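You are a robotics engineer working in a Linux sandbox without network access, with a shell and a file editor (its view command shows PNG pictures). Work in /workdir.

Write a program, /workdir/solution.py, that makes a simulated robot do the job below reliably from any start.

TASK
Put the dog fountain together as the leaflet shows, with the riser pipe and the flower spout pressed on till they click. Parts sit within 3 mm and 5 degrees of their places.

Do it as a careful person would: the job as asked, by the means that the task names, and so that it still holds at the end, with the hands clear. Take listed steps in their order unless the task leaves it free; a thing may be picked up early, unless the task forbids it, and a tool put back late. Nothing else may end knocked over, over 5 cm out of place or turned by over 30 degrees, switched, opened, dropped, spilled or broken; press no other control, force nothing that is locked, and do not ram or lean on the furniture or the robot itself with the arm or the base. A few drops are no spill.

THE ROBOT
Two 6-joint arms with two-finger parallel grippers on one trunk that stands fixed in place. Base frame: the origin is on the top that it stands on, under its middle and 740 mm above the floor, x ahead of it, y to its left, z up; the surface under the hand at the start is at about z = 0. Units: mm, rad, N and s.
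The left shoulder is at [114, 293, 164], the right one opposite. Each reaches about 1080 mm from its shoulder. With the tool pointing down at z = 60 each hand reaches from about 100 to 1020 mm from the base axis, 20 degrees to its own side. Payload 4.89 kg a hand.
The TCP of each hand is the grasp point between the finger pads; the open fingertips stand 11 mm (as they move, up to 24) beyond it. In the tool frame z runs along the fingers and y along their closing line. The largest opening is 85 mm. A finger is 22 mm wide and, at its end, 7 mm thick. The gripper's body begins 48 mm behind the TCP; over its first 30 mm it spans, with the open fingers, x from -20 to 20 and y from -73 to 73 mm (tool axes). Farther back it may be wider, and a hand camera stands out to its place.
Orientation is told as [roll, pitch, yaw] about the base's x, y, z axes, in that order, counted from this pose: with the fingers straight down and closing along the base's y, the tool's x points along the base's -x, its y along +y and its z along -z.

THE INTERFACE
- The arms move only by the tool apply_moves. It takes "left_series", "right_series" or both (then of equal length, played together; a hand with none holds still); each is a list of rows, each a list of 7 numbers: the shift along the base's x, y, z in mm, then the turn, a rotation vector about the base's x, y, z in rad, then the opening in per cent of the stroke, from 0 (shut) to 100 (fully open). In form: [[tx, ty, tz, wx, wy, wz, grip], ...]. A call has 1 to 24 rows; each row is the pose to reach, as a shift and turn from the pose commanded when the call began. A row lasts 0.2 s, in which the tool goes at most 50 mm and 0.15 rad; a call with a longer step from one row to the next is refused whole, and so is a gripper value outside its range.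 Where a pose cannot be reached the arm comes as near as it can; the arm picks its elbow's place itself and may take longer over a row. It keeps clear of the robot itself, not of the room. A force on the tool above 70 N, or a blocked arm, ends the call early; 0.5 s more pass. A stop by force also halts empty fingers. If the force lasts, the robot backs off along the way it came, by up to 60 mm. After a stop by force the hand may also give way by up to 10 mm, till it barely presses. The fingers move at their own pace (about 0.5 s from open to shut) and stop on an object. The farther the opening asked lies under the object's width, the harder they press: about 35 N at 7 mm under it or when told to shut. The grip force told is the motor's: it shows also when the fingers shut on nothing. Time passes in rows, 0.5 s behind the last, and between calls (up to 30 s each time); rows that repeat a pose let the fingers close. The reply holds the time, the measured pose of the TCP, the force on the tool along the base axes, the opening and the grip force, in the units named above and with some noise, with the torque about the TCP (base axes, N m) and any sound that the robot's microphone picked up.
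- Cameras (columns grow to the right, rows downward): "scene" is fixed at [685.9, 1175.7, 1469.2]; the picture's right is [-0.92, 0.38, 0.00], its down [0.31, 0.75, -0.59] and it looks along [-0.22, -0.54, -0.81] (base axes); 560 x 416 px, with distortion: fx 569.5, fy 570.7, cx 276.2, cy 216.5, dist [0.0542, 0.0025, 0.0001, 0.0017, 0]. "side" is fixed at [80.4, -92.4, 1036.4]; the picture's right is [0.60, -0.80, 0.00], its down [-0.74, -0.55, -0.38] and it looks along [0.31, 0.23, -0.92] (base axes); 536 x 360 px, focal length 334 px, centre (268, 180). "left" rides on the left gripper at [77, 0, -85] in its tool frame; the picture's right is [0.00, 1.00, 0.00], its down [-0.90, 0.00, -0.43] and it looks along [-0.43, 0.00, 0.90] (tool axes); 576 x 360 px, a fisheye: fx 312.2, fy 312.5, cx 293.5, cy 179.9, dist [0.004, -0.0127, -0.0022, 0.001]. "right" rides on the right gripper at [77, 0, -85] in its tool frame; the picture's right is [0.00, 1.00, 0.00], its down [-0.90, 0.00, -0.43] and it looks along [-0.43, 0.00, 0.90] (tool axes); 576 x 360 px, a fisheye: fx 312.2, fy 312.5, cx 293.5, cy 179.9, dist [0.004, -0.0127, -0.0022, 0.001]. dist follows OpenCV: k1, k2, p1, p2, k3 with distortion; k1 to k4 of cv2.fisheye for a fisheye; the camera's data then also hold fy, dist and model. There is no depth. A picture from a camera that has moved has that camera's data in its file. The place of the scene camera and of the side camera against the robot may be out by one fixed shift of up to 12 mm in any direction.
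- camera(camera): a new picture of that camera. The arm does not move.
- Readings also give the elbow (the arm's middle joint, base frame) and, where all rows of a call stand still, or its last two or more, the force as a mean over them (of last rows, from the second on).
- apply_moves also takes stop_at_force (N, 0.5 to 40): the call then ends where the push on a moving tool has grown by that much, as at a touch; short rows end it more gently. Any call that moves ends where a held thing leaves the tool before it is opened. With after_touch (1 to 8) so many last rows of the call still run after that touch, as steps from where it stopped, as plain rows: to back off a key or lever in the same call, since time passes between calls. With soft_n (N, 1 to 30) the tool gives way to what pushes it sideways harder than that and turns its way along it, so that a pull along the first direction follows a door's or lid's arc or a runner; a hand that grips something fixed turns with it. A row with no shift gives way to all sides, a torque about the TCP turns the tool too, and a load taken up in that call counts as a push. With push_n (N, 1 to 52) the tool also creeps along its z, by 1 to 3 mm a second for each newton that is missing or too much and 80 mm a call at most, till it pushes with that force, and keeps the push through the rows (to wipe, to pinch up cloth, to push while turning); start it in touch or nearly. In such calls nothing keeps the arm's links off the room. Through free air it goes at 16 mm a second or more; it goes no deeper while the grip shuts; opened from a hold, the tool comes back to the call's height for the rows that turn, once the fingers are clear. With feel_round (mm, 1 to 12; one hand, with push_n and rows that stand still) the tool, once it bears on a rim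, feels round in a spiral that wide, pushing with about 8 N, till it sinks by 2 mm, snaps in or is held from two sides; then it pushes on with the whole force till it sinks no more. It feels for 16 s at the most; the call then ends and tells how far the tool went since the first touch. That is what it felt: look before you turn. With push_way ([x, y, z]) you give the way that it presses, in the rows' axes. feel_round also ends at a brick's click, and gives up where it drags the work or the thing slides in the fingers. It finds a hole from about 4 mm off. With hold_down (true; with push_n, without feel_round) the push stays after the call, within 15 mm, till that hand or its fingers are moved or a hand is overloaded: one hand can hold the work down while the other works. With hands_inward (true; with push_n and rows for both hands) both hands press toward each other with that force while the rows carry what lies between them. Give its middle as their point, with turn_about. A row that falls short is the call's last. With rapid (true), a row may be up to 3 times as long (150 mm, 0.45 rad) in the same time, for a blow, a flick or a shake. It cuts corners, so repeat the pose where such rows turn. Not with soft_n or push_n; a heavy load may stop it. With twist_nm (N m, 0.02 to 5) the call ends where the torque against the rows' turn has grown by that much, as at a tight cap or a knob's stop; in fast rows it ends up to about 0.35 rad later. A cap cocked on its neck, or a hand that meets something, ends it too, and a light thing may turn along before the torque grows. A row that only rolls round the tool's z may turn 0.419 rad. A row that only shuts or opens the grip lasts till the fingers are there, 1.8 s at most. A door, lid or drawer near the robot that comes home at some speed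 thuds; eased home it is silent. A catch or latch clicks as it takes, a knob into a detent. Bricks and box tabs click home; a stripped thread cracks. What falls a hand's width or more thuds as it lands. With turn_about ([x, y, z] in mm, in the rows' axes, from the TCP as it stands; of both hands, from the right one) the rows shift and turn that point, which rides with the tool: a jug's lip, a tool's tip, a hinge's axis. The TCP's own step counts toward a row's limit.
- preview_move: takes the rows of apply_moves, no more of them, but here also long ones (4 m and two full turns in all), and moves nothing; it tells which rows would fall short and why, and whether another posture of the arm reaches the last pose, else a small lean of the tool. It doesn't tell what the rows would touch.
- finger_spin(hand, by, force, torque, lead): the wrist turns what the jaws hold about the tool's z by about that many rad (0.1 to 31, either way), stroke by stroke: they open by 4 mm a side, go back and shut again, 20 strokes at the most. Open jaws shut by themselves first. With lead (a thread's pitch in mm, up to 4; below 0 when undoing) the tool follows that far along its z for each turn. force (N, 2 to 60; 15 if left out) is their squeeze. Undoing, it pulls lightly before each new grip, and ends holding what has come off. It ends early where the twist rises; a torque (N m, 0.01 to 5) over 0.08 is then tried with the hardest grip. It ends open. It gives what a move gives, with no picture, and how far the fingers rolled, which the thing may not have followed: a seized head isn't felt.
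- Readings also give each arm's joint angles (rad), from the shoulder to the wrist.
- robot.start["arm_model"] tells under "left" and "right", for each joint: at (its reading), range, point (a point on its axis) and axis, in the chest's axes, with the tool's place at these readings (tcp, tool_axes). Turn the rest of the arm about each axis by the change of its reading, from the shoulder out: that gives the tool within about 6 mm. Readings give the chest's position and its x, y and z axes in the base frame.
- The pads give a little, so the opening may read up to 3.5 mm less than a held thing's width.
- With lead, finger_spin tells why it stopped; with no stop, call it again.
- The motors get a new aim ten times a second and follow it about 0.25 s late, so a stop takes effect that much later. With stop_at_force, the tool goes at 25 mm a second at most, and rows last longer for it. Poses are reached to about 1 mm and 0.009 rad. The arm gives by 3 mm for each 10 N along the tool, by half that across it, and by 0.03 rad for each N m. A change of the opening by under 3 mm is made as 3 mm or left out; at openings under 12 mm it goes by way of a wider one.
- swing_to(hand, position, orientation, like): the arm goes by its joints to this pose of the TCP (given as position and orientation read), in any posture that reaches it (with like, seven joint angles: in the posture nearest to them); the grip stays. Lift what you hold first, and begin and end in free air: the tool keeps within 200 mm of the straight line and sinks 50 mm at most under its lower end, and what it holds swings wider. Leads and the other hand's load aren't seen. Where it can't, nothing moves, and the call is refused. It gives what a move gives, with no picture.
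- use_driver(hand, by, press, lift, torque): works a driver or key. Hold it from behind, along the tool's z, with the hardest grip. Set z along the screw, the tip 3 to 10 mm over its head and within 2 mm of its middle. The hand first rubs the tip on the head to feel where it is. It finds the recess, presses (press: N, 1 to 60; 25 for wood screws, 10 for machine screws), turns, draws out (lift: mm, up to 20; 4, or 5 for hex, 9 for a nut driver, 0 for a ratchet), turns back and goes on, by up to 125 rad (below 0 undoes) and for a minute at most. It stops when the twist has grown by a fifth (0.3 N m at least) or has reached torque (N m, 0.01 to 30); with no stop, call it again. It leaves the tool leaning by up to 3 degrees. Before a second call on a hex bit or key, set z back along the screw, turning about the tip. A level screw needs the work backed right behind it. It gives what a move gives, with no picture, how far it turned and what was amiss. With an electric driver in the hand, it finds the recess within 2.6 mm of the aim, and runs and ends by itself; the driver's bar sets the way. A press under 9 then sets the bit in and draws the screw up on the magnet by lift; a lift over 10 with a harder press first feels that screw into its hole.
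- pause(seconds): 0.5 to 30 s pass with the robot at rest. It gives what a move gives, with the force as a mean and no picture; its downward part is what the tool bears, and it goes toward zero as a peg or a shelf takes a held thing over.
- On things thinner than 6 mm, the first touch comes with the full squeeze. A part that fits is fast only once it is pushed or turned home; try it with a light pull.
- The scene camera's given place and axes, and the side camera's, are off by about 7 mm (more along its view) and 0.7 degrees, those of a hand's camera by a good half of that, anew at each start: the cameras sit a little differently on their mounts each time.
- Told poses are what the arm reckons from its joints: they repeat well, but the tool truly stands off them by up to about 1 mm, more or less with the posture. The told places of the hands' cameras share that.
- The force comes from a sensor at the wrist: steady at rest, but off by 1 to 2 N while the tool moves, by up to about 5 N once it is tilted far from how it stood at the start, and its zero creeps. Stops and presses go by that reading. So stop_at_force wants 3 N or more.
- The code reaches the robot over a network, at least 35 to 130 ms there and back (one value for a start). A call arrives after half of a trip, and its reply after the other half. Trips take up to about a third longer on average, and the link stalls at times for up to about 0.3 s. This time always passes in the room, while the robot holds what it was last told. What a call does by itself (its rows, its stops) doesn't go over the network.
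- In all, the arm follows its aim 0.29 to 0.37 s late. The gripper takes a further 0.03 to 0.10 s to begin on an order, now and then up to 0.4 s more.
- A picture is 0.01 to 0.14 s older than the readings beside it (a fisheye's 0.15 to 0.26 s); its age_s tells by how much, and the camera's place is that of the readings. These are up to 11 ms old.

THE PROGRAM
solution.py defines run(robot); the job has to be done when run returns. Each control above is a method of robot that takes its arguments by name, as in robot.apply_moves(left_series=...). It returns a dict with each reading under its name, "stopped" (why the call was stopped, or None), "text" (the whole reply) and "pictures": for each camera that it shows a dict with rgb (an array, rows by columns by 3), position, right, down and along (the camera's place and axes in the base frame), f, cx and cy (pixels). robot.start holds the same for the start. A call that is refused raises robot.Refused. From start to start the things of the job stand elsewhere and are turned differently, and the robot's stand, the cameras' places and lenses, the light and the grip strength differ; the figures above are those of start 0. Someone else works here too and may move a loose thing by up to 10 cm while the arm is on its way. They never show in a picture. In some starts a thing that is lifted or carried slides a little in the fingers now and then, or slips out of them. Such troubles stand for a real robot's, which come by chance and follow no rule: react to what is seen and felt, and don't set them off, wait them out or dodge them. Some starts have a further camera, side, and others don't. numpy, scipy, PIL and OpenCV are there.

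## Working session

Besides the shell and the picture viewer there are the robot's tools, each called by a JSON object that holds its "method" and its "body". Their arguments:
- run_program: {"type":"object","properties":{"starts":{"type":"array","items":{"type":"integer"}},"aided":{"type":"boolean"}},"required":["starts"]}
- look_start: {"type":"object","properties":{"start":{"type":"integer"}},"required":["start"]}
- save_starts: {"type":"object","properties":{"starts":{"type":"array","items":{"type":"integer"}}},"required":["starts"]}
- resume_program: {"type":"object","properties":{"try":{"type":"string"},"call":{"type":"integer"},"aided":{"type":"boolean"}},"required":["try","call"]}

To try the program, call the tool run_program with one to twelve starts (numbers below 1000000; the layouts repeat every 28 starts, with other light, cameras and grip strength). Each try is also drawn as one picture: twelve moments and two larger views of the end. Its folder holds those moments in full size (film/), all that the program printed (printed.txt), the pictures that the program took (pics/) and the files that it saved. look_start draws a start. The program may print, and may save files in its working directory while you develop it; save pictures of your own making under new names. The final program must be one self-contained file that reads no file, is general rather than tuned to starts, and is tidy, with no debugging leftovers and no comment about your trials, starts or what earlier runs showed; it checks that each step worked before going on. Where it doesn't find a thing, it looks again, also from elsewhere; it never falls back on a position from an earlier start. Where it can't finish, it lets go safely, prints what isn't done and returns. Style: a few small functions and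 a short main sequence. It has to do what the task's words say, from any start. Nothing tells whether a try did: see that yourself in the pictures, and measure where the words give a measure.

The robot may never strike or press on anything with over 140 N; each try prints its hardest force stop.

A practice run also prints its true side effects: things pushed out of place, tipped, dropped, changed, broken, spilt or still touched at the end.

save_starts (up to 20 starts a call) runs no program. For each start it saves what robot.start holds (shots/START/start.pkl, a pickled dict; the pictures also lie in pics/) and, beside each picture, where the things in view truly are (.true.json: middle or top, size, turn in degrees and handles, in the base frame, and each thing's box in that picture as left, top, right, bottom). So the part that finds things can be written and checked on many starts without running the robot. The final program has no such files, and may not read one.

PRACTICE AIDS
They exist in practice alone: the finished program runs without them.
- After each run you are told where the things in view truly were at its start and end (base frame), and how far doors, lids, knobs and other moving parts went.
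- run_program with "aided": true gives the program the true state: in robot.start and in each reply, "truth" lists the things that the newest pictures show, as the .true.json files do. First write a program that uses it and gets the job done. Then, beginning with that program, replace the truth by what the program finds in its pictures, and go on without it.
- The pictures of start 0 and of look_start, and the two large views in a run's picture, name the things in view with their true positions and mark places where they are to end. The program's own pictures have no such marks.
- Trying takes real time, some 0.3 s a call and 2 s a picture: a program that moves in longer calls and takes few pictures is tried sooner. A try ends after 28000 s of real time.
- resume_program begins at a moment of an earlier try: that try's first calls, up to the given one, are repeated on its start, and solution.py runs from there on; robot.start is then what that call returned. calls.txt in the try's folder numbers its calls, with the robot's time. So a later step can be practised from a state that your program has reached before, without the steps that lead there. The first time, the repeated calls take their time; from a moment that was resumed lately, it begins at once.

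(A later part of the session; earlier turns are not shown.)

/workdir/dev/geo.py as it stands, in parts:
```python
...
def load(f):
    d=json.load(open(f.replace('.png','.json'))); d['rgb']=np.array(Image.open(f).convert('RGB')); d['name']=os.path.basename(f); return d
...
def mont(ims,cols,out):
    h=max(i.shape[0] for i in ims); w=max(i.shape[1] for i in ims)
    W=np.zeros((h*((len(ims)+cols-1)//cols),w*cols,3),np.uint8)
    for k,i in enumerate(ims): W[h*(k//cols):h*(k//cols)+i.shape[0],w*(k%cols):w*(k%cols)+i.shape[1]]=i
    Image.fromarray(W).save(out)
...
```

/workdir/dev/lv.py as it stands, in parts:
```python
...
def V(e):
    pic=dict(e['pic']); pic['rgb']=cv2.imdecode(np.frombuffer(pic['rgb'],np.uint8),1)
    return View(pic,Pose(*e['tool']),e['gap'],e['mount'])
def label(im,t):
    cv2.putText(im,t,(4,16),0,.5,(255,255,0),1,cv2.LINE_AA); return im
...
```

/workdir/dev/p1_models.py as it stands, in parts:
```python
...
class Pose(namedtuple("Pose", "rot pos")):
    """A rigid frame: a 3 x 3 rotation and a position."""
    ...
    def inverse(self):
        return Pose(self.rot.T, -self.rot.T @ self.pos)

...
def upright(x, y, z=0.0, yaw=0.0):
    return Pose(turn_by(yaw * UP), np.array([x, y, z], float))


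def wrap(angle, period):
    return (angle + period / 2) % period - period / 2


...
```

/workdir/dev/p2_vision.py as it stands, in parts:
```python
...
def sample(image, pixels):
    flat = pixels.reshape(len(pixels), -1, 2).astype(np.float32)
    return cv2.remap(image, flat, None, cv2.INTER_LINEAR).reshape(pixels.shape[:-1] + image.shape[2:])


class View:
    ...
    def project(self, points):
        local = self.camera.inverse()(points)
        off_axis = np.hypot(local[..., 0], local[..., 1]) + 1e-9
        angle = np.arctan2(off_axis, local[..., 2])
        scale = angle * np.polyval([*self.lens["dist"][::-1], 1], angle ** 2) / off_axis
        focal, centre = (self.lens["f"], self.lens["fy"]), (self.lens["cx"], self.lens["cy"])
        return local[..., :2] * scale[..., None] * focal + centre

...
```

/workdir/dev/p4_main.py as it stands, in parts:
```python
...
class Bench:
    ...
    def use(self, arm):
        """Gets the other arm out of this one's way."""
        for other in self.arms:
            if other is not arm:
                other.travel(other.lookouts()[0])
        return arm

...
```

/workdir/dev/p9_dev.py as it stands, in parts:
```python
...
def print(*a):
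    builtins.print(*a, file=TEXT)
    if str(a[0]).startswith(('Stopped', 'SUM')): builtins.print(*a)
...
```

```bash
cd /workdir; awk '/===== carbon/{c++} c>=1' runs/023_start21/log.txt | sed '/===== drinking/,$d' | cut -c1-300
```

```text
===== carbon filter
 [150] look 45 find_seat left t=245.8 at [279.9   86.8  136.2    1.58  -0.  ] gap 85.3 [([436.0, 291.0, 9.0], 29.0, 0, [0.0, 17.0]), ([433.0, 154.0, 9.0], 2.0, 0, [0.0, 17.0])]
      search 45 basin [([279.4, 138.1], -0.0, 0.97), ([279.4, 138.1], -0.0, 0.97)] 0.0s
      fit pocket [281.5  136.64  45.  ] yaw 1.569 tilt 0.000 q 0.98 in hand [-49.64  -1.4   91.31] -0.002
      pocket [281.5  136.64  45.  ] 1.569 0.98
 [153] look 46 pick_up left t=253.1 at [547.9 364.2  89.   -1.3   0. ] gap 86.1 [([436.0, 291.0, 9.0], 29.0, 0, [0.0, 17.0]), ([433.0, 154.0, 9.0], 2.0, 0, [0.0, 17.0])]
   !! MOVED leaflet [627.0, 280.0, 133.0] [661.0, 288.0, 133.0] 0
      search 46 carbon filter [([570.9, 387.5], 0.133, 0.37)] 0.2s
      search 46 carbon filter [([436.6, 290.7], 0.505, 1.0), ([442.4, 279.8], 0.485, 0.81), ([425.7, 310.3], 0.503, 0.52)] 4.7s
   ## pick_up failed
 [158] look 47 find_seat left t=264.9 at [279.    86.1  136.     1.57   0.  ] gap 85.3 [([436.0, 291.0, 9.0], 29.0, 0, [0.0, 17.0]), ([433.0, 154.0, 9.0], 2.0, 0, [0.0, 17.0])]
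      search 47 basin [([279.8, 138.1], -0.0, 0.96)] 0.0s
      fit pocket [281.74 136.84  45.  ] yaw 1.567 tilt 0.000 q 0.98 in hand [-51.09  -2.72  90.8 ] 0.004
      pocket [281.74 136.84  45.  ] 1.567 0.98
 [160] look 48 pick_up left t=268.8 at [436.8  290.1   87.9    0.51   0.  ] gap 85.3 [([436.0, 291.0, 9.0], 29.0, 0, [0.0, 17.0]), ([433.0, 154.0, 9.0], 2.0, 0, [0.0, 17.0])]
      search 48 carbon filter [([436.6, 290.2], 0.506, 1.0), ([431.6, 299.2], 0.506, 0.7), ([445.4, 274.2], 0.503, 0.55)] 0.5s
 [163] look 49 close_in left t=274.2 at [436.8  290.1   23.2    0.51  -0.  ] gap 80.3 [([436.0, 291.0, 9.0], 29.0, 0, [0.0, 17.0]), ([433.0, 154.0, 9.0], 2.0, 0, [0.0, 17.0])]
      fit carbon filter [436.78 290.35   0.  ] yaw 0.503 tilt 0.000 q 0.94 in hand [-0.06  0.32 23.2 ] -0.002
 [167] look 50 bring_over left t=280.5 at [280.4  138.4  148.3    1.58  -0.01] gap 66.1 [([280.0, 139.0, 133.0], 90.0, 0, [125.0, 142.0]), ([433.0, 154.0, 9.0], 2.0, 0, [0.0, 17.0])]
      in hand [1.54 0.01 0.47] 0.79
      search 50 basin [([279.8, 137.4], -0.0, 0.89), ([279.8, 137.4], -0.0, 0.89)] 0.0s
 [169] look 51 bring_over left t=282.5 at [279.7   84.8   90.3    1.58   0.  ] gap 66.1 [([279.0, 85.0, 75.0], 90.0, 0, [67.0, 84.0]), ([433.0, 154.0, 9.0], 2.0, 0, [0.0, 17.0])]
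      in hand [1.55 0.01 0.66] 0.79
 [171] move t=285.9 {'stop_at_force': 6.0} at [280.6   84.9   73.     1.58  -0.  ] gap 66.1 F [0.1 0.5 0.9] ['stopped in row 7 (left hand): touch']
   stopped over the seat by 2.16 [281.89  84.68  50.16]
 [175] look 52 is_seated left t=290.5 at [280.5   85.1  137.5    1.58  -0.  ] gap 84.7 [([280.0, 85.0, 57.0], 90.0, 0, [48.0, 65.0]), ([433.0, 154.0, 9.0], 2.0, 0, [0.0, 17.0])]
      fit carbon filter [281.63  85.21  47.83] yaw 1.573 tilt 0.000 q 0.78 in hand [ 0.08 -0.95 89.67] -0.002
   check [ 0.07  0.37 -0.17] 0.78
===== carbon filter
   ## plan_grasp failed
 [189] look 53 last_seen left t=295.0 at [370.2  459.9  320.2    0.     0.45] gap 84.7 [([280.0, 85.0, 57.0], 90.0, 0, [48.0, 65.0]), ([433.0, 154.0, 9.0], 2.0, 0, [0.0, 17.0])]
      search 53 carbon filter [([434.2, 153.9], 0.059, 0.84), ([447.3, 167.6], 1.597, 0.82), ([473.8, 149.0], 0.035, 0.8)] 8.4s
 [193] look 54 find_seat left t=307.0 at [279.9  189.3  136.2   -1.57  -0.  ] gap 84.7 [([280.0, 85.0, 57.0], 90.0, 0, [48.0, 65.0]), ([433.0, 154.0, 9.0], 2.0, 0, [0.0, 17.0])]
      search 54 basin [([279.8, 137.3], -0.0, 0.97), ([279.8, 137.3], -0.0, 0.97), ([279.8, 137.3], -0.0, 0.97)] 0.0s
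      fit pocket [281.46 137.4   45.  ] yaw -1.570 tilt 0.000 q 0.98 in hand [-51.72   1.57  91.3 ] -0.002
      pocket [281.46 137.4   45.  ] -1.57 0.98
 [195] look 55 pick_up left t=311.8 at [434.6  153.8   87.9    0.06   0.  ] gap 84.7 [([280.0, 85.0, 57.0], 90.0, 0, [48.0, 65.0]), ([433.0, 154.0, 9.0], 2.0, 0, [0.0, 17.0])]
      search 55 carbon filter [([433.5, 153.1], 0.033, 1.0), ([433.9, 140.7], 0.031, 0.68), ([433.1, 167.3], 0.03, 0.56)] 0.6s
 [198] look 56 close_in left t=317.3 at [433.5  153.    22.8    0.03   0.01] gap 80.0 [([280.0, 85.0, 57.0], 90.0, 0, [48.0, 65.0]), ([433.0, 154.0, 9.0], 2.0, 0, [0.0, 17.0])]
      fit carbon filter [434.07 153.22   0.  ] yaw 0.029 tilt 0.000 q 0.83 in hand [-0.69  0.27 22.8 ] 0.005
 [202] look 57 bring_over left t=324.4 at [279.4  137.4  147.9   -1.57   0.  ] gap 66.1 [([280.0, 85.0, 57.0], 90.0, 0, [48.0, 65.0]), ([279.0, 137.0, 134.0], -90.0, 0, [125.0, 142.0])]
      in hand [-0.36 -0.    0.6 ] 0.87
      search 57 basin [([279.4, 138.0], -0.0, 0.92), ([279.4, 138.0], -0.0, 0.92)] 0.0s
 [204] look 58 bring_over left t=326.3 at [281.4  189.7   89.8   -1.57   0.  ] gap 66.1 [([280.0, 85.0, 57.0], 90.0, 0, [48.0, 65.0]), ([281.0, 189.0, 75.0], -90.0, 0, [67.0, 84.0])]
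      in hand [-0.48 -0.    0.91] 0.84
 [206] move t=329.3 {'stop_at_force': 6.0} at [282.1  188.9   78.    -1.57   0.  ] gap 66.1 F [0.6 0.1 1.2] ['stopped in row 4 (left hand): touch']
   stopped over the seat by 7.81 [281.76 188.85  55.81]
 [207] look 59 is_down left t=329.3 at [282.1  188.9   78.    -1.57   0.  ] gap 66.1 [([280.0, 85.0, 57.0], 90.0, 0, [48.0, 65.0]), ([282.0, 188.0, 64.0], -90.0, 0, [55.0, 72.0])]
      in hand [-0.02 -0.    0.96] 0.91
 [208] move t=346.8 {'push_n': 9, 'feel_round': 3, 'push_way': [0, 0, -1]} at [283.6  194.4   76.4   -1.59   0.01] gap 66.1 F [-1.3 -0.1  8.3] ['the left tool went since the first touch: [1.2, 5.5, -1.4]']
   stopped over the seat by 6.28 [284.56 194.44  54.28]
 [209] look 60 is_down left t=346.8 at [283.6  194.4   76.4   -1.59   0.01] gap 66.1 [([277.0, 89.0, 57.0], 88.0, 0, [48.0, 65.0]), ([284.0, 194.0, 62.0], -91.0, 2, [52.0, 72.0])]
   !! MOVED cordless pump [280.0, 137.0, 30.0] [278.0, 140.0, 30.0] 0
   !! MOVED foam sleeve [279.0, 137.0, 26.0] [278.0, 140.0, 26.0] 0
   !! MOVED filter plate [280.0, 137.0, 56.0] [278.0, 142.0, 56.0] 0
   !! MOVED riser pipe [280.0, 137.0, 72.0] [278.0, 140.0, 72.0] 0
      in hand [-0.66  0.01  1.05] 0.8
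 [211] move t=349.6 {'stop_at_force': 6.0} at [281.9  190.1   76.7   -1.57   0.  ] gap 66.1 F [-0.3  1.1  1.4] ['stopped in row 3 (left hand): touch']
   stopped over the seat by 6.67 [282.15 190.08  54.67]
 [212] look 61 is_down left t=349.6 at [281.9  190.1   76.7   -1.57   0.  ] gap 66.1 [([278.0, 86.0, 57.0], 90.0, 0, [48.0, 65.0]), ([282.0, 190.0, 62.0], -90.0, 2, [53.0, 72.0])]
   !! MOVED filter plate [278.0, 142.0, 56.0] [278.0, 138.0, 56.0] 0
      in hand [-0.5  -0.    0.91] 0.91
 [213] move t=367.1 {'push_n': 9, 'feel_round': 5, 'push_way': [0, 0, -1]} at [276.2  194.4   72.6   -1.54  -0.01] gap 66.1 F [-1.6 -2.9  8.9] ['the left tool went since the first touch: [-5.4, 4.2, -3.9]']
   stopped over the seat by 2.43 [275.78 194.03  50.43]
 [217] look 62 is_seated left t=372.6 at [276.5  195.   134.9   -1.54  -0.01] gap 84.7 [([281.0, 89.0, 57.0], 92.0, 0, [48.0, 65.0]), ([276.0, 194.0, 57.0], -88.0, 0, [48.0, 65.0])]
   !! MOVED filter plate [278.0, 138.0, 56.0] [278.0, 141.0, 56.0] 0
      fit carbon filter [281.22 187.96  49.28] yaw -1.541 tilt 0.000 q 0.48 in hand [-6.57  5.28 85.62] -0.007
   check [-0.22 -1.44  1.28] 0.48
 [219] look 63 is_seated left t=374.0 at [301.2  195.7  159.9   -1.54  -0.01] gap 84.7 [([281.0, 89.0, 57.0], 92.0, 0, [48.0, 65.0]), ([276.0, 194.0, 57.0], -88.0, 0, [48.0, 65.0])]
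      fit carbon filter [281.4  189.03  49.22] yaw -1.546 tilt 0.000 q 0.35 in hand [ -5.3  -18.88 110.91] -0.007
   check [-0.04 -0.37  1.22] 0.35
   ## is_seated failed
   ## take_out
 [224] move t=387.8 {'stop_at_force': 6.0} at [433.8  153.8   25.1    0.03   0.01] gap 66.1 F [-0.1  0.   1.2] ['stopped in row 10 (left hand): touch']
   ## put_back
 [231] look 64 find_seat left t=396.7 at [279.3  190.3  136.2   -1.57   0.01] gap 84.7 [([279.0, 88.0, 57.0], 89.0, 0, [48.0, 65.0]), ([430.0, 153.0, 9.0], 2.0, 0, [0.0, 17.0])]
      search 64 basin [([278.8, 139.0], -0.0, 0.99), ([278.8, 139.0], -0.0, 0.97)] 0.0s
      fit pocket [280.92 139.95  45.  ] yaw -1.583 tilt 0.000 q 0.98 in hand [-50.81   2.7   90.92] 0.005
      pocket [280.92 139.95  45.  ] -1.583 0.98
 [233] look 65 pick_up left t=401.4 at [433.5  153.6   87.6    0.04   0.01] gap 84.7 [([279.0, 88.0, 57.0], 89.0, 0, [48.0, 65.0]), ([430.0, 153.0, 9.0], 2.0, 0, [0.0, 17.0])]
      search 65 carbon filter [([430.7, 152.6], 0.045, 1.0), ([431.3, 140.6], 0.048, 0.69), ([418.2, 139.0], 1.61, 0.58)] 0.5s
 [236] look 66 close_in left t=406.9 at [430.9  152.6   23.1    0.04   0.01] gap 80.0 [([279.0, 88.0, 57.0], 89.0, 0, [48.0, 65.0]), ([430.0, 153.0, 9.0], 2.0, 0, [0.0, 17.0])]
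      fit carbon filter [430.77 152.31   0.  ] yaw 0.036 tilt 0.000 q 0.69 in hand [ 0.02  0.04 23.1 ] 0.005
 [240] look 67 bring_over left t=414.0 at [278.2  138.8  148.    -1.57   0.01] gap 66.1 [([279.0, 88.0, 57.0], 89.0, 0, [48.0, 65.0]), ([278.0, 139.0, 133.0], -90.0, 0, [125.0, 142.0])]
      in hand [-0.37 -0.    0.69] 0.87
      search 67 basin [([278.9, 139.7], -0.0, 0.92)] 0.0s
 [242] look 68 bring_over left t=416.0 at [281.1  191.2   89.5   -1.58   0.01] gap 66.1 [([279.0, 88.0, 57.0], 89.0, 0, [48.0, 65.0]), ([281.0, 191.0, 75.0], -91.0, 0, [66.0, 83.0])]
      in hand [-0.28  0.    0.06] 0.86
 [244] move t=419.3 {'stop_at_force': 6.0} at [281.5  191.4   73.    -1.58   0.01] gap 66.1 F [-0.2  0.6  1.5] ['stopped in row 6 (left hand): touch']
   stopped over the seat by 1.76 [281.31 191.79  49.76]
 [248] look 69 is_seated left t=423.9 at [281.5  191.5  138.2   -1.58   0.01] gap 84.7 [([280.0, 88.0, 57.0], 89.0, 0, [48.0, 65.0]), ([281.0, 191.0, 57.0], -91.0, 0, [48.0, 65.0])]
      fit carbon filter [281.36 191.25  48.15] yaw -1.579 tilt 0.000 q 0.81 in hand [-1.24  0.94 90.04] 0.011
   check [-0.19 -0.69  0.15] 0.81
```

```bash
cd /workdir; for s in 17 19 20 21 14; do echo "#### $s"; sed '/===== cordless\|===== pump/,$d' runs/023_start$s/log.txt | grep "search.*filter\|look.*0.45\]" | grep -v "filter plate" | cut -c1-200;  grep -m1 -A1 "===== carbon" runs/023_start$s/log.txt | cut -c1-250; done; cat dev/lv.py dev/z.py
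```

```text
#### 17
 [3] look 0 calibrate right t=7.1 at [ 369.5  -459.9   320.7    -0.      0.45] gap 85.2 
 [5] look 1 calibrate right t=9.9 at [ 369.8  -169.9   320.2    -0.      0.45] gap 85.2 
 [19] look 8 calibrate left t=3.1 at [369.7  459.8  320.3   -0.     0.45] gap 85.2 
 [21] look 9 calibrate left t=34.8 at [370.   170.5  320.1   -0.     0.45] gap 85.2 
      search 1 carbon filter [([427.9, 341.2], 2.866, 0.9), ([546.1, 330.9], 1.745, 0.53), ([411.8, 332.1], 1.273, 0.5)] 29.7s
      search 9 carbon filter [([451.1, 69.3], 0.121, 0.88), ([426.7, 338.6], 2.89, 0.76), ([453.9, 33.6], 0.047, 0.71)] 59.6s
===== carbon filter
 [175] look 45 find_seat left t=268.4 at [296.8   83.5  135.7    1.57   0.  ] gap 84.8 [([426.0, 339.0, 9.0], -14.0, 0, [0.0, 17.0]), ([450.0, 72.0, 9.0], 6.0, 0, [0.0, 17.0])]
#### 19
 [3] look 0 calibrate right t=6.3 at [ 369.5  -460.1   319.7     0.      0.45] gap 85.2 
 [5] look 1 calibrate right t=8.9 at [ 369.6  -169.5   320.1     0.      0.45] gap 85.2 
 [19] look 8 calibrate left t=2.5 at [369.4  460.7  320.1    0.     0.45] gap 85.2 
 [21] look 9 calibrate left t=32.4 at [369.6  170.2  320.    -0.     0.45] gap 85.2 
      search 1 carbon filter [([448.9, 275.6], 0.065, 0.78), ([289.9, 345.6], 1.666, 0.7), ([462.9, 262.3], 1.575, 0.65)] 49.8s
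      search 9 carbon filter [([459.6, 24.8], 0.565, 1.0), ([447.6, 274.2], 0.048, 0.89), ([297.3, 327.4], 1.715, 0.73)] 50.2s
===== carbon filter
 [135] look 40 find_seat left t=218.6 at [291.8   91.5  136.1    1.57   0.  ] gap 85.2 [([448.0, 274.0, 9.0], 3.0, 0, [0.0, 17.0]), ([460.0, 26.0, 9.0], 31.0, 0, [0.0, 17.0])]
#### 20
 [3] look 0 calibrate right t=5.3 at [ 369.9  -459.6   320.2    -0.      0.45] gap 85.0 
 [5] look 1 calibrate right t=7.9 at [ 369.6  -169.9   319.9     0.      0.45] gap 85.0 
 [19] look 8 calibrate right t=28.0 at [269.9  -60.   319.8   -0.     0.45] gap 85.0 
 [33] look 15 calibrate left t=2.1 at [369.4  460.6  319.9    0.     0.45] gap 85.0 
 [35] look 16 calibrate left t=51.0 at [368.9  170.2  320.2   -0.     0.45] gap 85.0 
      search 1 carbon filter [([407.0, 268.1], 0.067, 0.72), ([420.4, 265.7], 1.661, 0.41)] 34.7s
      search 15 carbon filter [([406.3, 263.1], 0.09, 0.91), ([458.6, 44.3], 0.728, 0.79), ([418.2, 277.4], 1.654, 0.76)] 20.6s
===== carbon filter
 [158] look 47 find_seat left t=239.5 at [201.3   51.2  135.5    1.57   0.  ] gap 84.6 [([405.0, 263.0, 9.0], 5.0, 0, [0.0, 17.0]), ([457.0, 45.0, 9.0], 40.0, 0, [0.0, 17.0])]
#### 21
 [3] look 0 calibrate right t=5.9 at [ 370.   -459.7   320.2    -0.      0.45] gap 85.3 
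 [5] look 1 calibrate right t=8.5 at [ 369.7  -169.8   319.5    -0.      0.45] gap 85.3 
 [19] look 8 calibrate left t=2.3 at [369.6  460.3  320.6    0.     0.45] gap 85.3 
 [21] look 9 calibrate left t=32.3 at [369.6  170.   320.     0.     0.45] gap 85.3 
      search 1 carbon filter [([547.9, 364.1], 1.837, 0.92), ([435.7, 155.1], 0.03, 0.79), ([438.2, 293.3], 0.492, 0.67)] 34.4s
===== carbon filter
 [150] look 45 find_seat left t=245.8 at [279.9   86.8  136.2    1.58  -0.  ] gap 85.3 [([436.0, 291.0, 9.0], 29.0, 0, [0.0, 17.0]), ([433.0, 154.0, 9.0], 2.0, 0, [0.0, 17.0])]
#### 14
 [3] look 0 calibrate right t=6.0 at [ 369.7  -459.8   320.1     0.      0.45] gap 85.3 
 [5] look 1 calibrate right t=8.6 at [ 369.8  -169.4   319.7     0.      0.45] gap 85.3 
 [19] look 8 calibrate left t=2.5 at [369.8  460.3  320.1   -0.     0.45] gap 85.3 
 [21] look 9 calibrate left t=32.1 at [369.7  170.6  319.5   -0.     0.45] gap 85.3 
      search 1 carbon filter [([459.9, 209.6], 1.474, 0.8), ([473.3, -21.3], 2.946, 0.76), ([550.0, 387.5], -0.032, 0.47)] 22.1s
===== carbon filter
 [137] look 41 find_seat left t=226.7 at [301.3   84.6  136.     1.57   0.  ] gap 85.3 [([443.0, 196.0, 9.0], -4.0, 0, [0.0, 17.0]), ([471.0, -25.0, 9.0], -11.0, 0, [0.0, 17.0])]
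"""load logs; usage: lv.py run idx..."""
from tv import *
import sys,glob
PARTS={p.name:p for p in (POCKET,TIP,SQUEEZED,BASIN,PUMP,SLEEVE,RISER,PLATE,FILTER,DISH,FLOWER)}
def loadlog(run):
    run=str(run).split('.'); d=glob.glob(f'/workdir/runs/{int(run[0]):03d}_start'+(run[1] if len(run)>1 else '*'))[0]; L=pickle.load(open(d+'/log.pkl','rb'))
    for e in L['views']: e['run']=d
    return L
def V(e):
    pic=dict(e['pic']); pic['rgb']=cv2.imdecode(np.frombuffer(pic['rgb'],np.uint8),1)
    return View(pic,Pose(*e['tool']),e['gap'],e['mount'])
def label(im,t):
    cv2.putText(im,t,(4,16),0,.5,(255,255,0),1,cv2.LINE_AA); return im
if __name__=='__main__':
    L=loadlog(sys.argv[1])['views']; ims=[]
    for i in sys.argv[2:]:
        e=L[int(i)]; ims.append(label(draw(V(e),[(PARTS[n],Pose(*p)) for n,p,q in e['items'] if q>0.4][-8:]),f"{i} {e['tag']} {e['part']}"))
    geo.mont(ims,min(3,len(ims)),'/tmp/a.png')
from lv import *
# z.py run:idx:half ...
ims=[]
for a in sys.argv[1:]:
    r,i,h=a.split(':'); e=loadlog(r)['views'][int(i)]; v=V(e); n,p,q=e['items'][-1]; p=Pose(*p); h=int(h)
    ims.append(label(draw(v,[(PARTS[n],p)],220/h,(p([0,0,PARTS[n].height/2]),h),0.55),f'{r}:{i} {q:.2f}'))
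geo.mont(ims,4,'/tmp/a.png')
```

```bash
cd /workdir/dev; cat > t12.py <<'E'
from lv import *
import glob,re
rows={1:[],-1:[]}
for d in sorted(glob.glob('/workdir/runs/02[0-3]_start*')):
    try: L=pickle.load(open(d+'/log.pkl','rb'))
    except: continue
    vs=L['views']; seat=None
    for i,e in enumerate(vs):
        if e['part']!='carbon filter': continue
        T=e['truth']
        if not T: continue
        tool=Pose(*e['tool'])
        if e['tag']=='find_seat':
            it=[x for x in e['items'] if x[0]=='pocket']; b=[x for x in e['items'] if x[0]=='basin']
            if not it: continue
            pl=[t for t in T if 'plate' in t['name']][0]; ba=[t for t in T if 'basin' in t['name']][0]
            p=Pose(*it[-1][1]); s=int(np.sign(p.yaw))
            tp=upright(*pl['centre'][:2],45,np.radians(pl['yaw'])); 
            if abs(wrap(tp.yaw-p.yaw,2*np.pi))>1: tp=tp@upright(0,0,0,np.pi)
            seat=(p([-52,0,0])-tp([-52,0,0]))[:2], np.degrees(wrap(p.yaw-tp.yaw,np.pi)), (Pose(*b[-1][1]).pos-ba['centre'])[:2], s, tp
        if e['tag']=='bring_over' and seat is not None and tool.pos[2]<110:
            f=min([t for t in T if 'carbon' in t['name']],key=lambda t:np.linalg.norm(np.subtract(t['centre'],tool.pos)))
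            est=Pose(*e['items'][-1][1])
            r=np.r_[seat[0],seat[1],seat[2],(est.pos-f['centre'])[:2],np.degrees(wrap(est.yaw-np.radians(f['yaw']),np.pi)),(tool.pos-f['centre'])[:2]]
            rows[seat[3]].append(r); print(d[-12:],e['side'],seat[3],'seat err',r[:3].round(1),'basin err',r[3:5].round(1),'held err',r[5:8].round(1),'tcp-true',r[8:].round(1),'miss',(r[:3]-r[5:8]).round(1),'miss if centred',(r[:2]-r[8:]).round(1))
for s in rows:
    R=np.array(rows[s]); print(s,'mean',R.mean(0).round(2),'\n  sd',R.std(0).round(2)); m=R[:,:3]-R[:,5:8]; print('  miss',m.mean(0).round(2),m.std(0).round(2)); m=R[:,:2]-R[:,8:]; print('  miss centred',m.mean(0).round(2),m.std(0).round(2))
E
python t12.py
```

```text
/023_start13 left 1 seat err [ 2.7 -1.3  0.5] basin err [ 1.3 -0.1] held err [1.3 1.6 0.1] tcp-true [0.4 2. ] miss [ 1.3 -2.9  0.4] miss if centred [ 2.3 -3.3]
/023_start13 left -1 seat err [ 1.9 -0.9 -0.2] basin err [ 0.9 -0.8] held err [ 0.8 -0.9  0.1] tcp-true [ 0.8 -1.4] miss [ 1.1 -0.  -0.3] miss if centred [1.1 0.5]
/023_start13 left -1 seat err [ 1.8 -0.3 -0.2] basin err [ 0.5 -1.1] held err [ 1.1 -1.1 -0. ] tcp-true [ 0.4 -1.4] miss [ 0.7  0.8 -0.1] miss if centred [1.4 1.1]
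/023_start14 left 1 seat err [ 2.  -1.3  0. ] basin err [ 1.2 -0.6] held err [ 1.  -0.1  0.3] tcp-true [ 0.  -0.1] miss [ 1.  -1.1 -0.2] miss if centred [ 2.  -1.2]
/023_start14 right -1 seat err [ 2.7 -0.3  0.1] basin err [ 1.9 -0.4] held err [ 0.7 -1.   0.1] tcp-true [ 0.3 -1. ] miss [2.  0.7 0. ] miss if centred [2.4 0.7]
/023_start15 left 1 seat err [ 0.3 -0.9  0.5] basin err [-1.4  0. ] held err [-0.7 -1.1  0.3] tcp-true [ 0. -1.] miss [0.9 0.2 0.2] miss if centred [0.3 0.1]
/023_start15 left -1 seat err [-0.8 -0.3  0.5] basin err [-1.4 -0.5] held err [-0.9  0.9  0.3] tcp-true [0.3 0.7] miss [ 0.  -1.2  0.1] miss if centred [-1.1 -1. ]
/023_start16 left 1 seat err [ 1.4 -0.6  0.5] basin err [0.4 0.7] held err [ 0.8  1.1 -0.5] tcp-true [-0.1  1. ] miss [ 0.6 -1.7  1. ] miss if centred [ 1.5 -1.6]
/023_start16 left -1 seat err [ 1.1 -0.7  0.6] basin err [ 1.  -0.8] held err [ 0.5 -0.7  0.5] tcp-true [-0.1 -1.2] miss [ 0.6 -0.   0. ] miss if centred [1.2 0.5]
/023_start17 left 1 seat err [ 1.1 -1.9  0.2] basin err [-0.1 -0.2] held err [-0.1 -0.  -0.8] tcp-true [-0.2  0.5] miss [ 1.1 -1.8  1. ] miss if centred [ 1.3 -2.4]
/023_start17 left -1 seat err [ 1.4 -1.6 -0.4] basin err [-0.1 -1.1] held err [-0.  -0.8 -0.6] tcp-true [ 0.5 -1.2] miss [ 1.4 -0.8  0.2] miss if centred [ 0.9 -0.4]
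/023_start18 right 1 seat err [1.4 0.2 0.2] basin err [-0.   1.6] held err [ 0.3  0.1 -0.6] tcp-true [0.3 0.3] miss [1.1 0.1 0.8] miss if centred [ 1.1 -0.1]
/023_start18 left -1 seat err [ 0.4 -0.1  0.4] basin err [0.7 0.1] held err [-0.3 -0.7  0.3] tcp-true [-0.7 -1.1] miss [0.7 0.6 0.1] miss if centred [1.1 1. ]
/023_start19 left 1 seat err [-0.9 -1.3 -0.5] basin err [-1.9 -1. ] held err [-1.  -2.1 -0.5] tcp-true [-0.2 -1.9] miss [ 0.1  0.8 -0. ] miss if centred [-0.7  0.6]
/023_start19 left -1 seat err [0.3 0.5 0.4] basin err [-0.5  0.1] held err [-1.1  0.5  0.1] tcp-true [-0.4  0.4] miss [1.5 0.  0.2] miss if centred [0.7 0.1]
/023_start20 left 1 seat err [ 2.1 -0.9  0.4] basin err [0.2 0.5] held err [ 0.8  0.4 -0.3] tcp-true [-0.3  1.1] miss [ 1.3 -1.2  0.7] miss if centred [ 2.4 -2. ]
/023_start20 left -1 seat err [ 2.6 -0.3 -0.3] basin err [1. 0.] held err [ 1.4 -0.5 -0.2] tcp-true [ 0.4 -0.6] miss [ 1.2  0.2 -0.1] miss if centred [2.2 0.3]
/023_start21 left 1 seat err [ 1.6 -0.2 -0.2] basin err [0.8 0.1] held err [ 2.  -0.5 -0.1] tcp-true [ 0.7 -0.2] miss [-0.5  0.3 -0.1] miss if centred [0.9 0. ]
/023_start21 left -1 seat err [1.4 0.4 0. ] basin err [ 0.8 -0.7] held err [0.1 0.7 0.2] tcp-true [0.4 0.7] miss [ 1.4 -0.3 -0.2] miss if centred [ 1.  -0.3]
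/023_start21 left -1 seat err [ 0.6 -0.   0.3] basin err [ 0.8 -0. ] held err [-0.1  0.6  0.6] tcp-true [0.1 0.2] miss [ 0.8 -0.6 -0.3] miss if centred [ 0.5 -0.2]
/023_start22 left 1 seat err [ 1.5 -0.4 -0.3] basin err [0.1 0.2] held err [ 0.7  0.8 -0.2] tcp-true [-0.2  1.2] miss [ 0.8 -1.3 -0.1] miss if centred [ 1.7 -1.6]
/023_start22 left -1 seat err [ 1.5 -0.2 -0.4] basin err [ 0.  -0.8] held err [-1.4 -0.8 -0.5] tcp-true [-0.2 -1.1] miss [3.  0.7 0.2] miss if centred [1.7 0.9]
/023_start23 right 1 seat err [ 1.8  1.  -0.6] basin err [1.4 2. ] held err [1.1 1.2 0.1] tcp-true [0.4 1.2] miss [ 0.7 -0.2 -0.7] miss if centred [ 1.4 -0.2]
/023_start23 left -1 seat err [ 2.5  0.7 -0. ] basin err [ 1.3 -0.2] held err [ 1.5 -0.9 -0.5] tcp-true [ 1.1 -0.5] miss [1.  1.6 0.5] miss if centred [1.4 1.2]
s/023_start7 left 1 seat err [-1.  -0.4 -0.5] basin err [-1.7  0.4] held err [-0.6 -1.4 -0.3] tcp-true [ 0.4 -1.5] miss [-0.4  1.  -0.2] miss if centred [-1.4  1.1]
s/023_start7 left -1 seat err [ 0.4  0.8 -0.6] basin err [-1.3  0.1] held err [-1.4  1.   0.2] tcp-true [-0.6  0.8] miss [ 1.8 -0.2 -0.8] miss if centred [1. 0.]
1 mean [ 1.15 -0.66  0.02  0.02  0.31  0.49 -0.   -0.21  0.1   0.22] 
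  sd [1.08 0.74 0.41 1.08 0.81 0.85 1.09 0.35 0.31 1.15]
  miss [ 0.66 -0.65  0.22] [0.59 1.14 0.52]
  miss centred [ 1.05 -0.87] [1.1  1.26]
-1 mean [ 1.27 -0.16  0.01  0.4  -0.43  0.05 -0.26  0.04  0.16 -0.48] 
  sd [0.97 0.63 0.36 0.92 0.43 0.96 0.76 0.36 0.5  0.82]
  miss [ 1.23  0.1  -0.03] [0.69 0.69 0.3 ]
  miss centred [1.11 0.32] [0.79 0.63]
```

```bash
cd /workdir/dev; cat tv.py | head -60; cat > t13.py <<'E'
from lv import *
import glob
ims=[]
for d in sorted(glob.glob('/workdir/runs/023_start*')):
    L=pickle.load(open(d+'/log.pkl','rb'))
    for i,e in enumerate(L['views']):
        if e['part']=='carbon filter' and e['tag']=='find_seat':
            it=[x for x in e['items'] if x[0]=='pocket']
            pl=[t for t in e['truth'] if 'plate' in t['name']][0]
            print(d[-8:],i,pl['yaw'],pl['centre'],pl['size'] if 'size' in pl else pl)
            p=Pose(*it[-1][1]); v=V(e)
            if len(ims)<6 and d[-2:] in ('13','20','15') and i<60:
                # rectify on z=48.4
                g=np.mgrid[-45:45:0.15,-90:-10:0.15]
                P=np.stack([g[1],g[0],0*g[0]+3.4],-1)
                px=v.project(p(P.reshape(-1,3))).reshape(P.shape[:2]+(2,)).astype(np.float32)
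                rgb=cv2.imdecode(np.frombuffer(e['pic']['rgb'],np.uint8),1)
                im=cv2.remap(rgb,px,None,cv2.INTER_CUBIC)
                for k in range(8):
                    for s in (-1,1):
                        y=int((7.4*(k-3.5)+s*1.45+45)/0.15); cv2.line(im,(240,y),(270,y),(255,0,0),1)
                for y in (-33.5,33.5,0): y=int((y+45)/.15); cv2.line(im,(100,y),(140,y),(0,255,0),1)
                ims.append(label(im,f'{d[-7:]} {i}'))
geo.mont(ims,3,'/tmp/a.png')
E
python t13.py
```

```text
exec(open('/workdir/dev/p1_models.py').read()); exec(open('/workdir/dev/p2_vision.py').read())
import geo,time,pickle
from PIL import Image
np.set_printoptions(suppress=True,precision=3,linewidth=200)
CAMT=Pose(np.array([[0,1,0],[-0.9023,0,-0.4311],[-0.4311,0,0.9023]]).T,np.array([77.,0,-85]))
def mk(p,mount,gap=85):
    R,P=geo.camRP(p); return View(p,Pose(R,P)@CAMT.inverse(),gap,np.array(mount,float))
def draw(view,items,sc=1,box=None,gamma=0.8):
    im=np.asarray(view.lens['rgb']); im=(255*(im/255.)**gamma).astype(np.uint8)
    im=cv2.resize(im,None,fx=sc,fy=sc,interpolation=cv2.INTER_CUBIC)
    for part,pose in items:
        m=match(part,pose,view,2)
        if not len(m.points): continue
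        u=view.project(pose(m.points)); good=m.found&(abs(((u-m.pixels)*m.normals).sum(1))<1.1)
        for q,g in zip(u,good): cv2.circle(im,tuple(((q+.5)*sc*8-4).astype(int).tolist()),int(8*max(.6,sc*.4)),(0,255,0) if g else (255,0,0),-1,shift=3)
    if box is not None:
        c=(view.project(box[0])*sc).astype(int); h=int(box[1]*sc); im=np.pad(im,((h,h),(h,h),(0,0)))[max(c[1],0):max(c[1],0)+2*h,max(c[0],0):max(c[0],0)+2*h]
    return np.ascontiguousarray(im[::-1,::-1])
if __name__=='__main__':
    V=geo.views('../runs/004_start0'); M={}
    for side in ('left','right'):
        vs=[mk(v,np.zeros(6)) for v in V if v['side']==side and v['tag']=='basin']
        t=time.time(); s=search(BASIN,vs[4],(300,150),100); print([(q.pose.pos,round(q.quality,2)) for q in s[:3]],time.time()-t)
        M[side],b=fit_mount(vs,s[0].pose); print(M[side],b.pos,[round(quality(BASIN,b,v),2) for v in vs],time.time()-t)
    P=dict(sleeve=(SLEEVE,(403,575)),pump=(PUMP,(284,578)),plate=(PLATE,(295,385)),dish=(DISH,(298,-91)),filter=(FILTER,(452,-31)),riser=(RISER,(375,-235)),flower=(FLOWER,(477,-250)),basin=(BASIN,(298,142)))
    ims=[];last=None
    for v in V:
        part,c=P[v['tag']]; w=mk(v,M[v['side']]); t=time.time()
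        s=search(part,w,np.array(c)+7,30)
        print(v['tag'],v['side'],s[0].pose.pos[:2]-c,'%.1f'%np.degrees(s[0].pose.yaw),[round(float(q.quality),2) for q in s[:3]],'%.1fs'%(time.time()-t))
        if v['tag']!=last: ims.append(draw(w,[(part,s[0].pose)]))
        last=v['tag']
    geo.mont(ims,3,'/tmp/a.png')
_start13 40 -91.0 [269.0, 141.0, 56.0] [178.0, 178.0, 22.0]
_start13 47 -90.0 [269.0, 141.0, 56.0] [178.0, 178.0, 22.0]
_start13 55 -90.0 [269.0, 142.0, 56.0] [178.0, 178.0, 22.0]
_start14 41 -92.0 [300.0, 134.0, 56.0] [178.0, 178.0, 22.0]
_start14 43 -92.0 [300.0, 134.0, 56.0] [178.0, 178.0, 22.0]
_start14 50 -92.0 [299.0, 135.0, 56.0] [178.0, 178.0, 22.0]
_start15 40 -91.0 [232.0, 143.0, 56.0] [178.0, 178.0, 22.0]
_start15 46 -91.0 [232.0, 143.0, 56.0] [178.0, 178.0, 22.0]
_start16 40 -91.0 [302.0, 137.0, 56.0] [178.0, 178.0, 22.0]
_start16 47 -91.0 [302.0, 137.0, 56.0] [178.0, 178.0, 22.0]
_start17 45 -90.0 [298.0, 136.0, 56.0] [178.0, 178.0, 22.0]
_start17 53 -89.0 [298.0, 136.0, 56.0] [178.0, 178.0, 22.0]
_start18 47 -90.0 [234.0, 182.0, 56.0] [178.0, 178.0, 22.0]
_start18 53 -90.0 [235.0, 182.0, 56.0] [178.0, 178.0, 22.0]
_start19 40 -90.0 [294.0, 144.0, 56.0] [178.0, 178.0, 22.0]
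_start19 48 -89.0 [292.0, 143.0, 56.0] [178.0, 178.0, 22.0]
_start20 47 -90.0 [200.0, 103.0, 56.0] [178.0, 178.0, 22.0]
_start20 55 -89.0 [200.0, 104.0, 56.0] [178.0, 178.0, 22.0]
_start21 45 -90.0 [280.0, 137.0, 56.0] [178.0, 178.0, 22.0]
_start21 47 -90.0 [280.0, 137.0, 56.0] [178.0, 178.0, 22.0]
_start21 54 -90.0 [280.0, 137.0, 56.0] [178.0, 178.0, 22.0]
_start21 64 -91.0 [280.0, 140.0, 56.0] [178.0, 178.0, 22.0]
_start22 40 -90.0 [247.0, 140.0, 56.0] [178.0, 178.0, 22.0]
_start22 47 -90.0 [247.0, 140.0, 56.0] [178.0, 178.0, 22.0]
_start23 55 -90.0 [248.0, 144.0, 56.0] [178.0, 178.0, 22.0]
_start23 62 -87.0 [246.0, 142.0, 56.0] [178.0, 178.0, 22.0]
3_start7 44 -90.0 [259.0, 145.0, 56.0] [178.0, 178.0, 22.0]
3_start7 50 -90.0 [259.0, 145.0, 56.0] [178.0, 178.0, 22.0]
```

View /tmp/a.png

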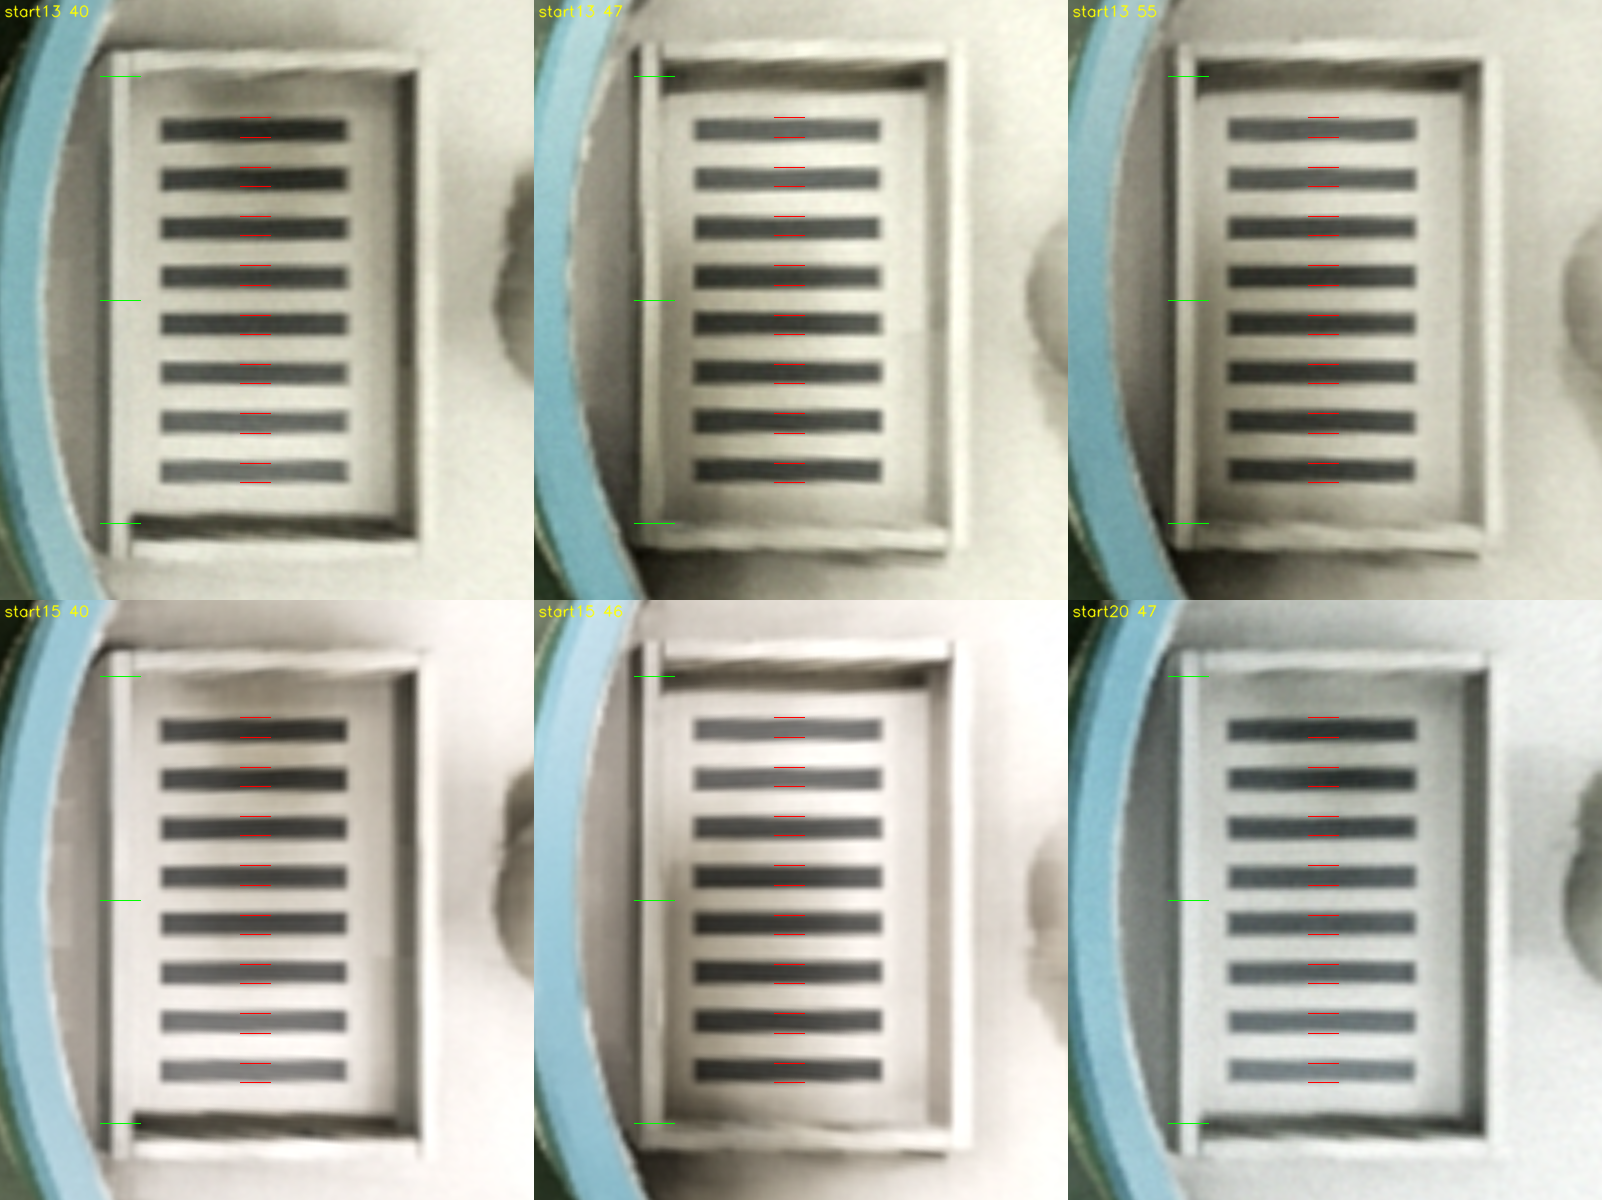

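```bash
cd /workdir/dev; ls ../runs/023_start21 ../runs/023_start21/film | head -40; cat > t14.py <<'E'
from lv import *
import glob
for d in sorted(glob.glob('/workdir/runs/%03d_start*'%int(sys.argv[1]))):
    L=pickle.load(open(d+'/log.pkl','rb')); K={}; F=[]
    for e in L['views']:
        f=[t for t in e['truth'] if 'carbon' in t['name']]
        if len(f)==2: F=f
        for t in e['truth']: K[t['name']]=t
    b=np.array([t for n,t in K.items() if 'basin' in n][0]['centre'])
    s=d[-8:]
    for k in ('pump','sleeve','riser','plate','dish','flower'):
        t=[t for n,t in K.items() if k in n][0]; s+=f" {k} {(t['centre'][0]-b[0]):.0f},{(t['centre'][1]-b[1]):.0f}"
        if k=='plate': pl=t
    for t in F:
        r=np.array(t['centre'])-b; P=upright(0,0,0,np.radians(pl['yaw'])).inverse()(r); s+=f" filt {abs(P[0])-52:.1f},{P[1]:.1f}"
    print(s)
E
python t14.py 23
```

```text
../runs/023_start21:
calls.txt
film
film.png
log.pkl
log.txt
pics
printed.txt
solution.py

../runs/023_start21/film:
00_0s.png
01_25s.png
02_44s.png
03_92s.png
04_114s.png
05_145s.png
06_176s.png
07_220s.png
08_265s.png
09_347s.png
10_409s.png
11_491s.png
_start13 pump 0,0 sleeve 1,0 riser 0,0 plate 0,-1 dish 1,-1 flower 0,0 filt 2.0,-0.0 filt -2.0,1.0
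_start14 pump 0,0 sleeve 0,0 riser 0,0 plate 0,0 dish 0,0 flower 0,0 filt 0.0,-0.1 filt 0.0,0.1
_start15 pump 0,-1 sleeve 1,-1 riser 0,-1 plate 0,0 dish 1,0 flower 0,-1 filt -1.0,0.1 filt -0.0,0.9
_start16 pump 1,0 sleeve 1,-1 riser 1,0 plate 2,0 dish 1,0 flower 1,0 filt 0.0,2.1 filt -0.0,1.9
_start17 pump 1,0 sleeve 1,0 riser 1,0 plate 1,0 dish 1,0 flower 1,0 filt 1.0,1.1 filt -1.0,2.9
_start18 pump 0,0 sleeve 0,0 riser 0,0 plate 1,0 dish 1,0 flower 1,1 filt 0.0,-1.0 filt 0.0,1.0
_start19 pump -1,0 sleeve 0,1 riser -1,0 plate 0,0 dish 0,1 flower -1,0 filt 1.0,-0.9 filt -1.0,-0.1
_start20 pump -1,1 sleeve 0,0 riser -1,1 plate -1,1 dish -1,1 flower -1,1 filt -1.0,-1.9 filt 1.0,-0.1
_start21 pump 1,1 sleeve 1,1 riser 1,1 plate 2,1 dish 1,1 flower 1,1 filt -1.0,2.9 filt 0.0,2.1
_start22 pump 0,0 sleeve 0,0 riser 0,0 plate -1,1 dish 0,0 flower 0,0 filt 2.0,-1.0 filt -1.0,-1.0
_start23 pump 0,0 sleeve 0,0 riser 0,0 plate 0,0 dish 0,0 flower 0,0 filt -0.9,-0.3 filt 1.0,-0.8
3_start7 pump 0,0 sleeve 0,0 riser 0,0 plate 0,1 dish 0,0 flower 0,0 filt 1.0,0.1 filt -1.0,0.9
```

```bash
cd /workdir/dev; cat > t15.py <<'E'
from lv import *
import glob
S=[]
for d in sorted(glob.glob('/workdir/runs/023_start*')):
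    L=pickle.load(open(d+'/log.pkl','rb'))
    for i,e in enumerate(L['views']):
        if e['part']=='carbon filter' and e['tag']=='find_seat':
            it=[x for x in e['items'] if x[0]=='pocket']
            pl=[t for t in e['truth'] if 'plate' in t['name']][0]
            p=Pose(*it[-1][1]); tp=upright(*pl['centre'][:2],45,np.radians(pl['yaw']))
            if abs(wrap(tp.yaw-p.yaw,2*np.pi))>1: tp=tp@upright(0,0,0,np.pi)
            S.append((d[-8:],V(e),p,tp))
pickle.dump([(n,(dict(v.lens),tuple(v.tool),v.gap,v.mount),tuple(p),tuple(tp)) for n,v,p,tp in S],open('/tmp/pk.pkl','wb'))
# mean profiles across each wall at z=10
import matplotlib; matplotlib.use('Agg'); import matplotlib.pyplot as plt
fig,ax=plt.subplots(2,4,figsize=(20,9))
for n,v,p,tp in S:
    r=0 if p.yaw>0 else 1
    t=np.arange(-6,6,0.1)
    for k,(c,o,a) in enumerate((((-52,34),(0,1),(1,0)),((-52,-34),(0,-1),(1,0)),((-73,0),(-1,0),(0,1)),((-31,0),(1,0),(0,1)))):
        s=np.linspace(-14,14,15)
        P=np.array(c)+t[:,None,None]*np.array(o)+s[None,:,None]*np.array(a); P=np.concatenate([P,np.full(P.shape[:2]+(1,),10.)],-1)
        g=sample(v.image,v.project(p(P)))[...,0].mean(1); ax[r,k].plot(t,g/g.max(),lw=.8); ax[r,k].grid(True); ax[r,k].set_title(f'{c} yaw{"+-"[r]}')
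plt.tight_layout(); plt.savefig('/tmp/a.png',dpi=75)
E
python t15.py
```

```text
Traceback (most recent call last):
  File "/workdir/dev/t15.py", line 15, in <module>
    import matplotlib; matplotlib.use('Agg'); import matplotlib.pyplot as plt
    ^^^^^^^^^^^^^^^^^
ModuleNotFoundError: No module named 'matplotlib'
```

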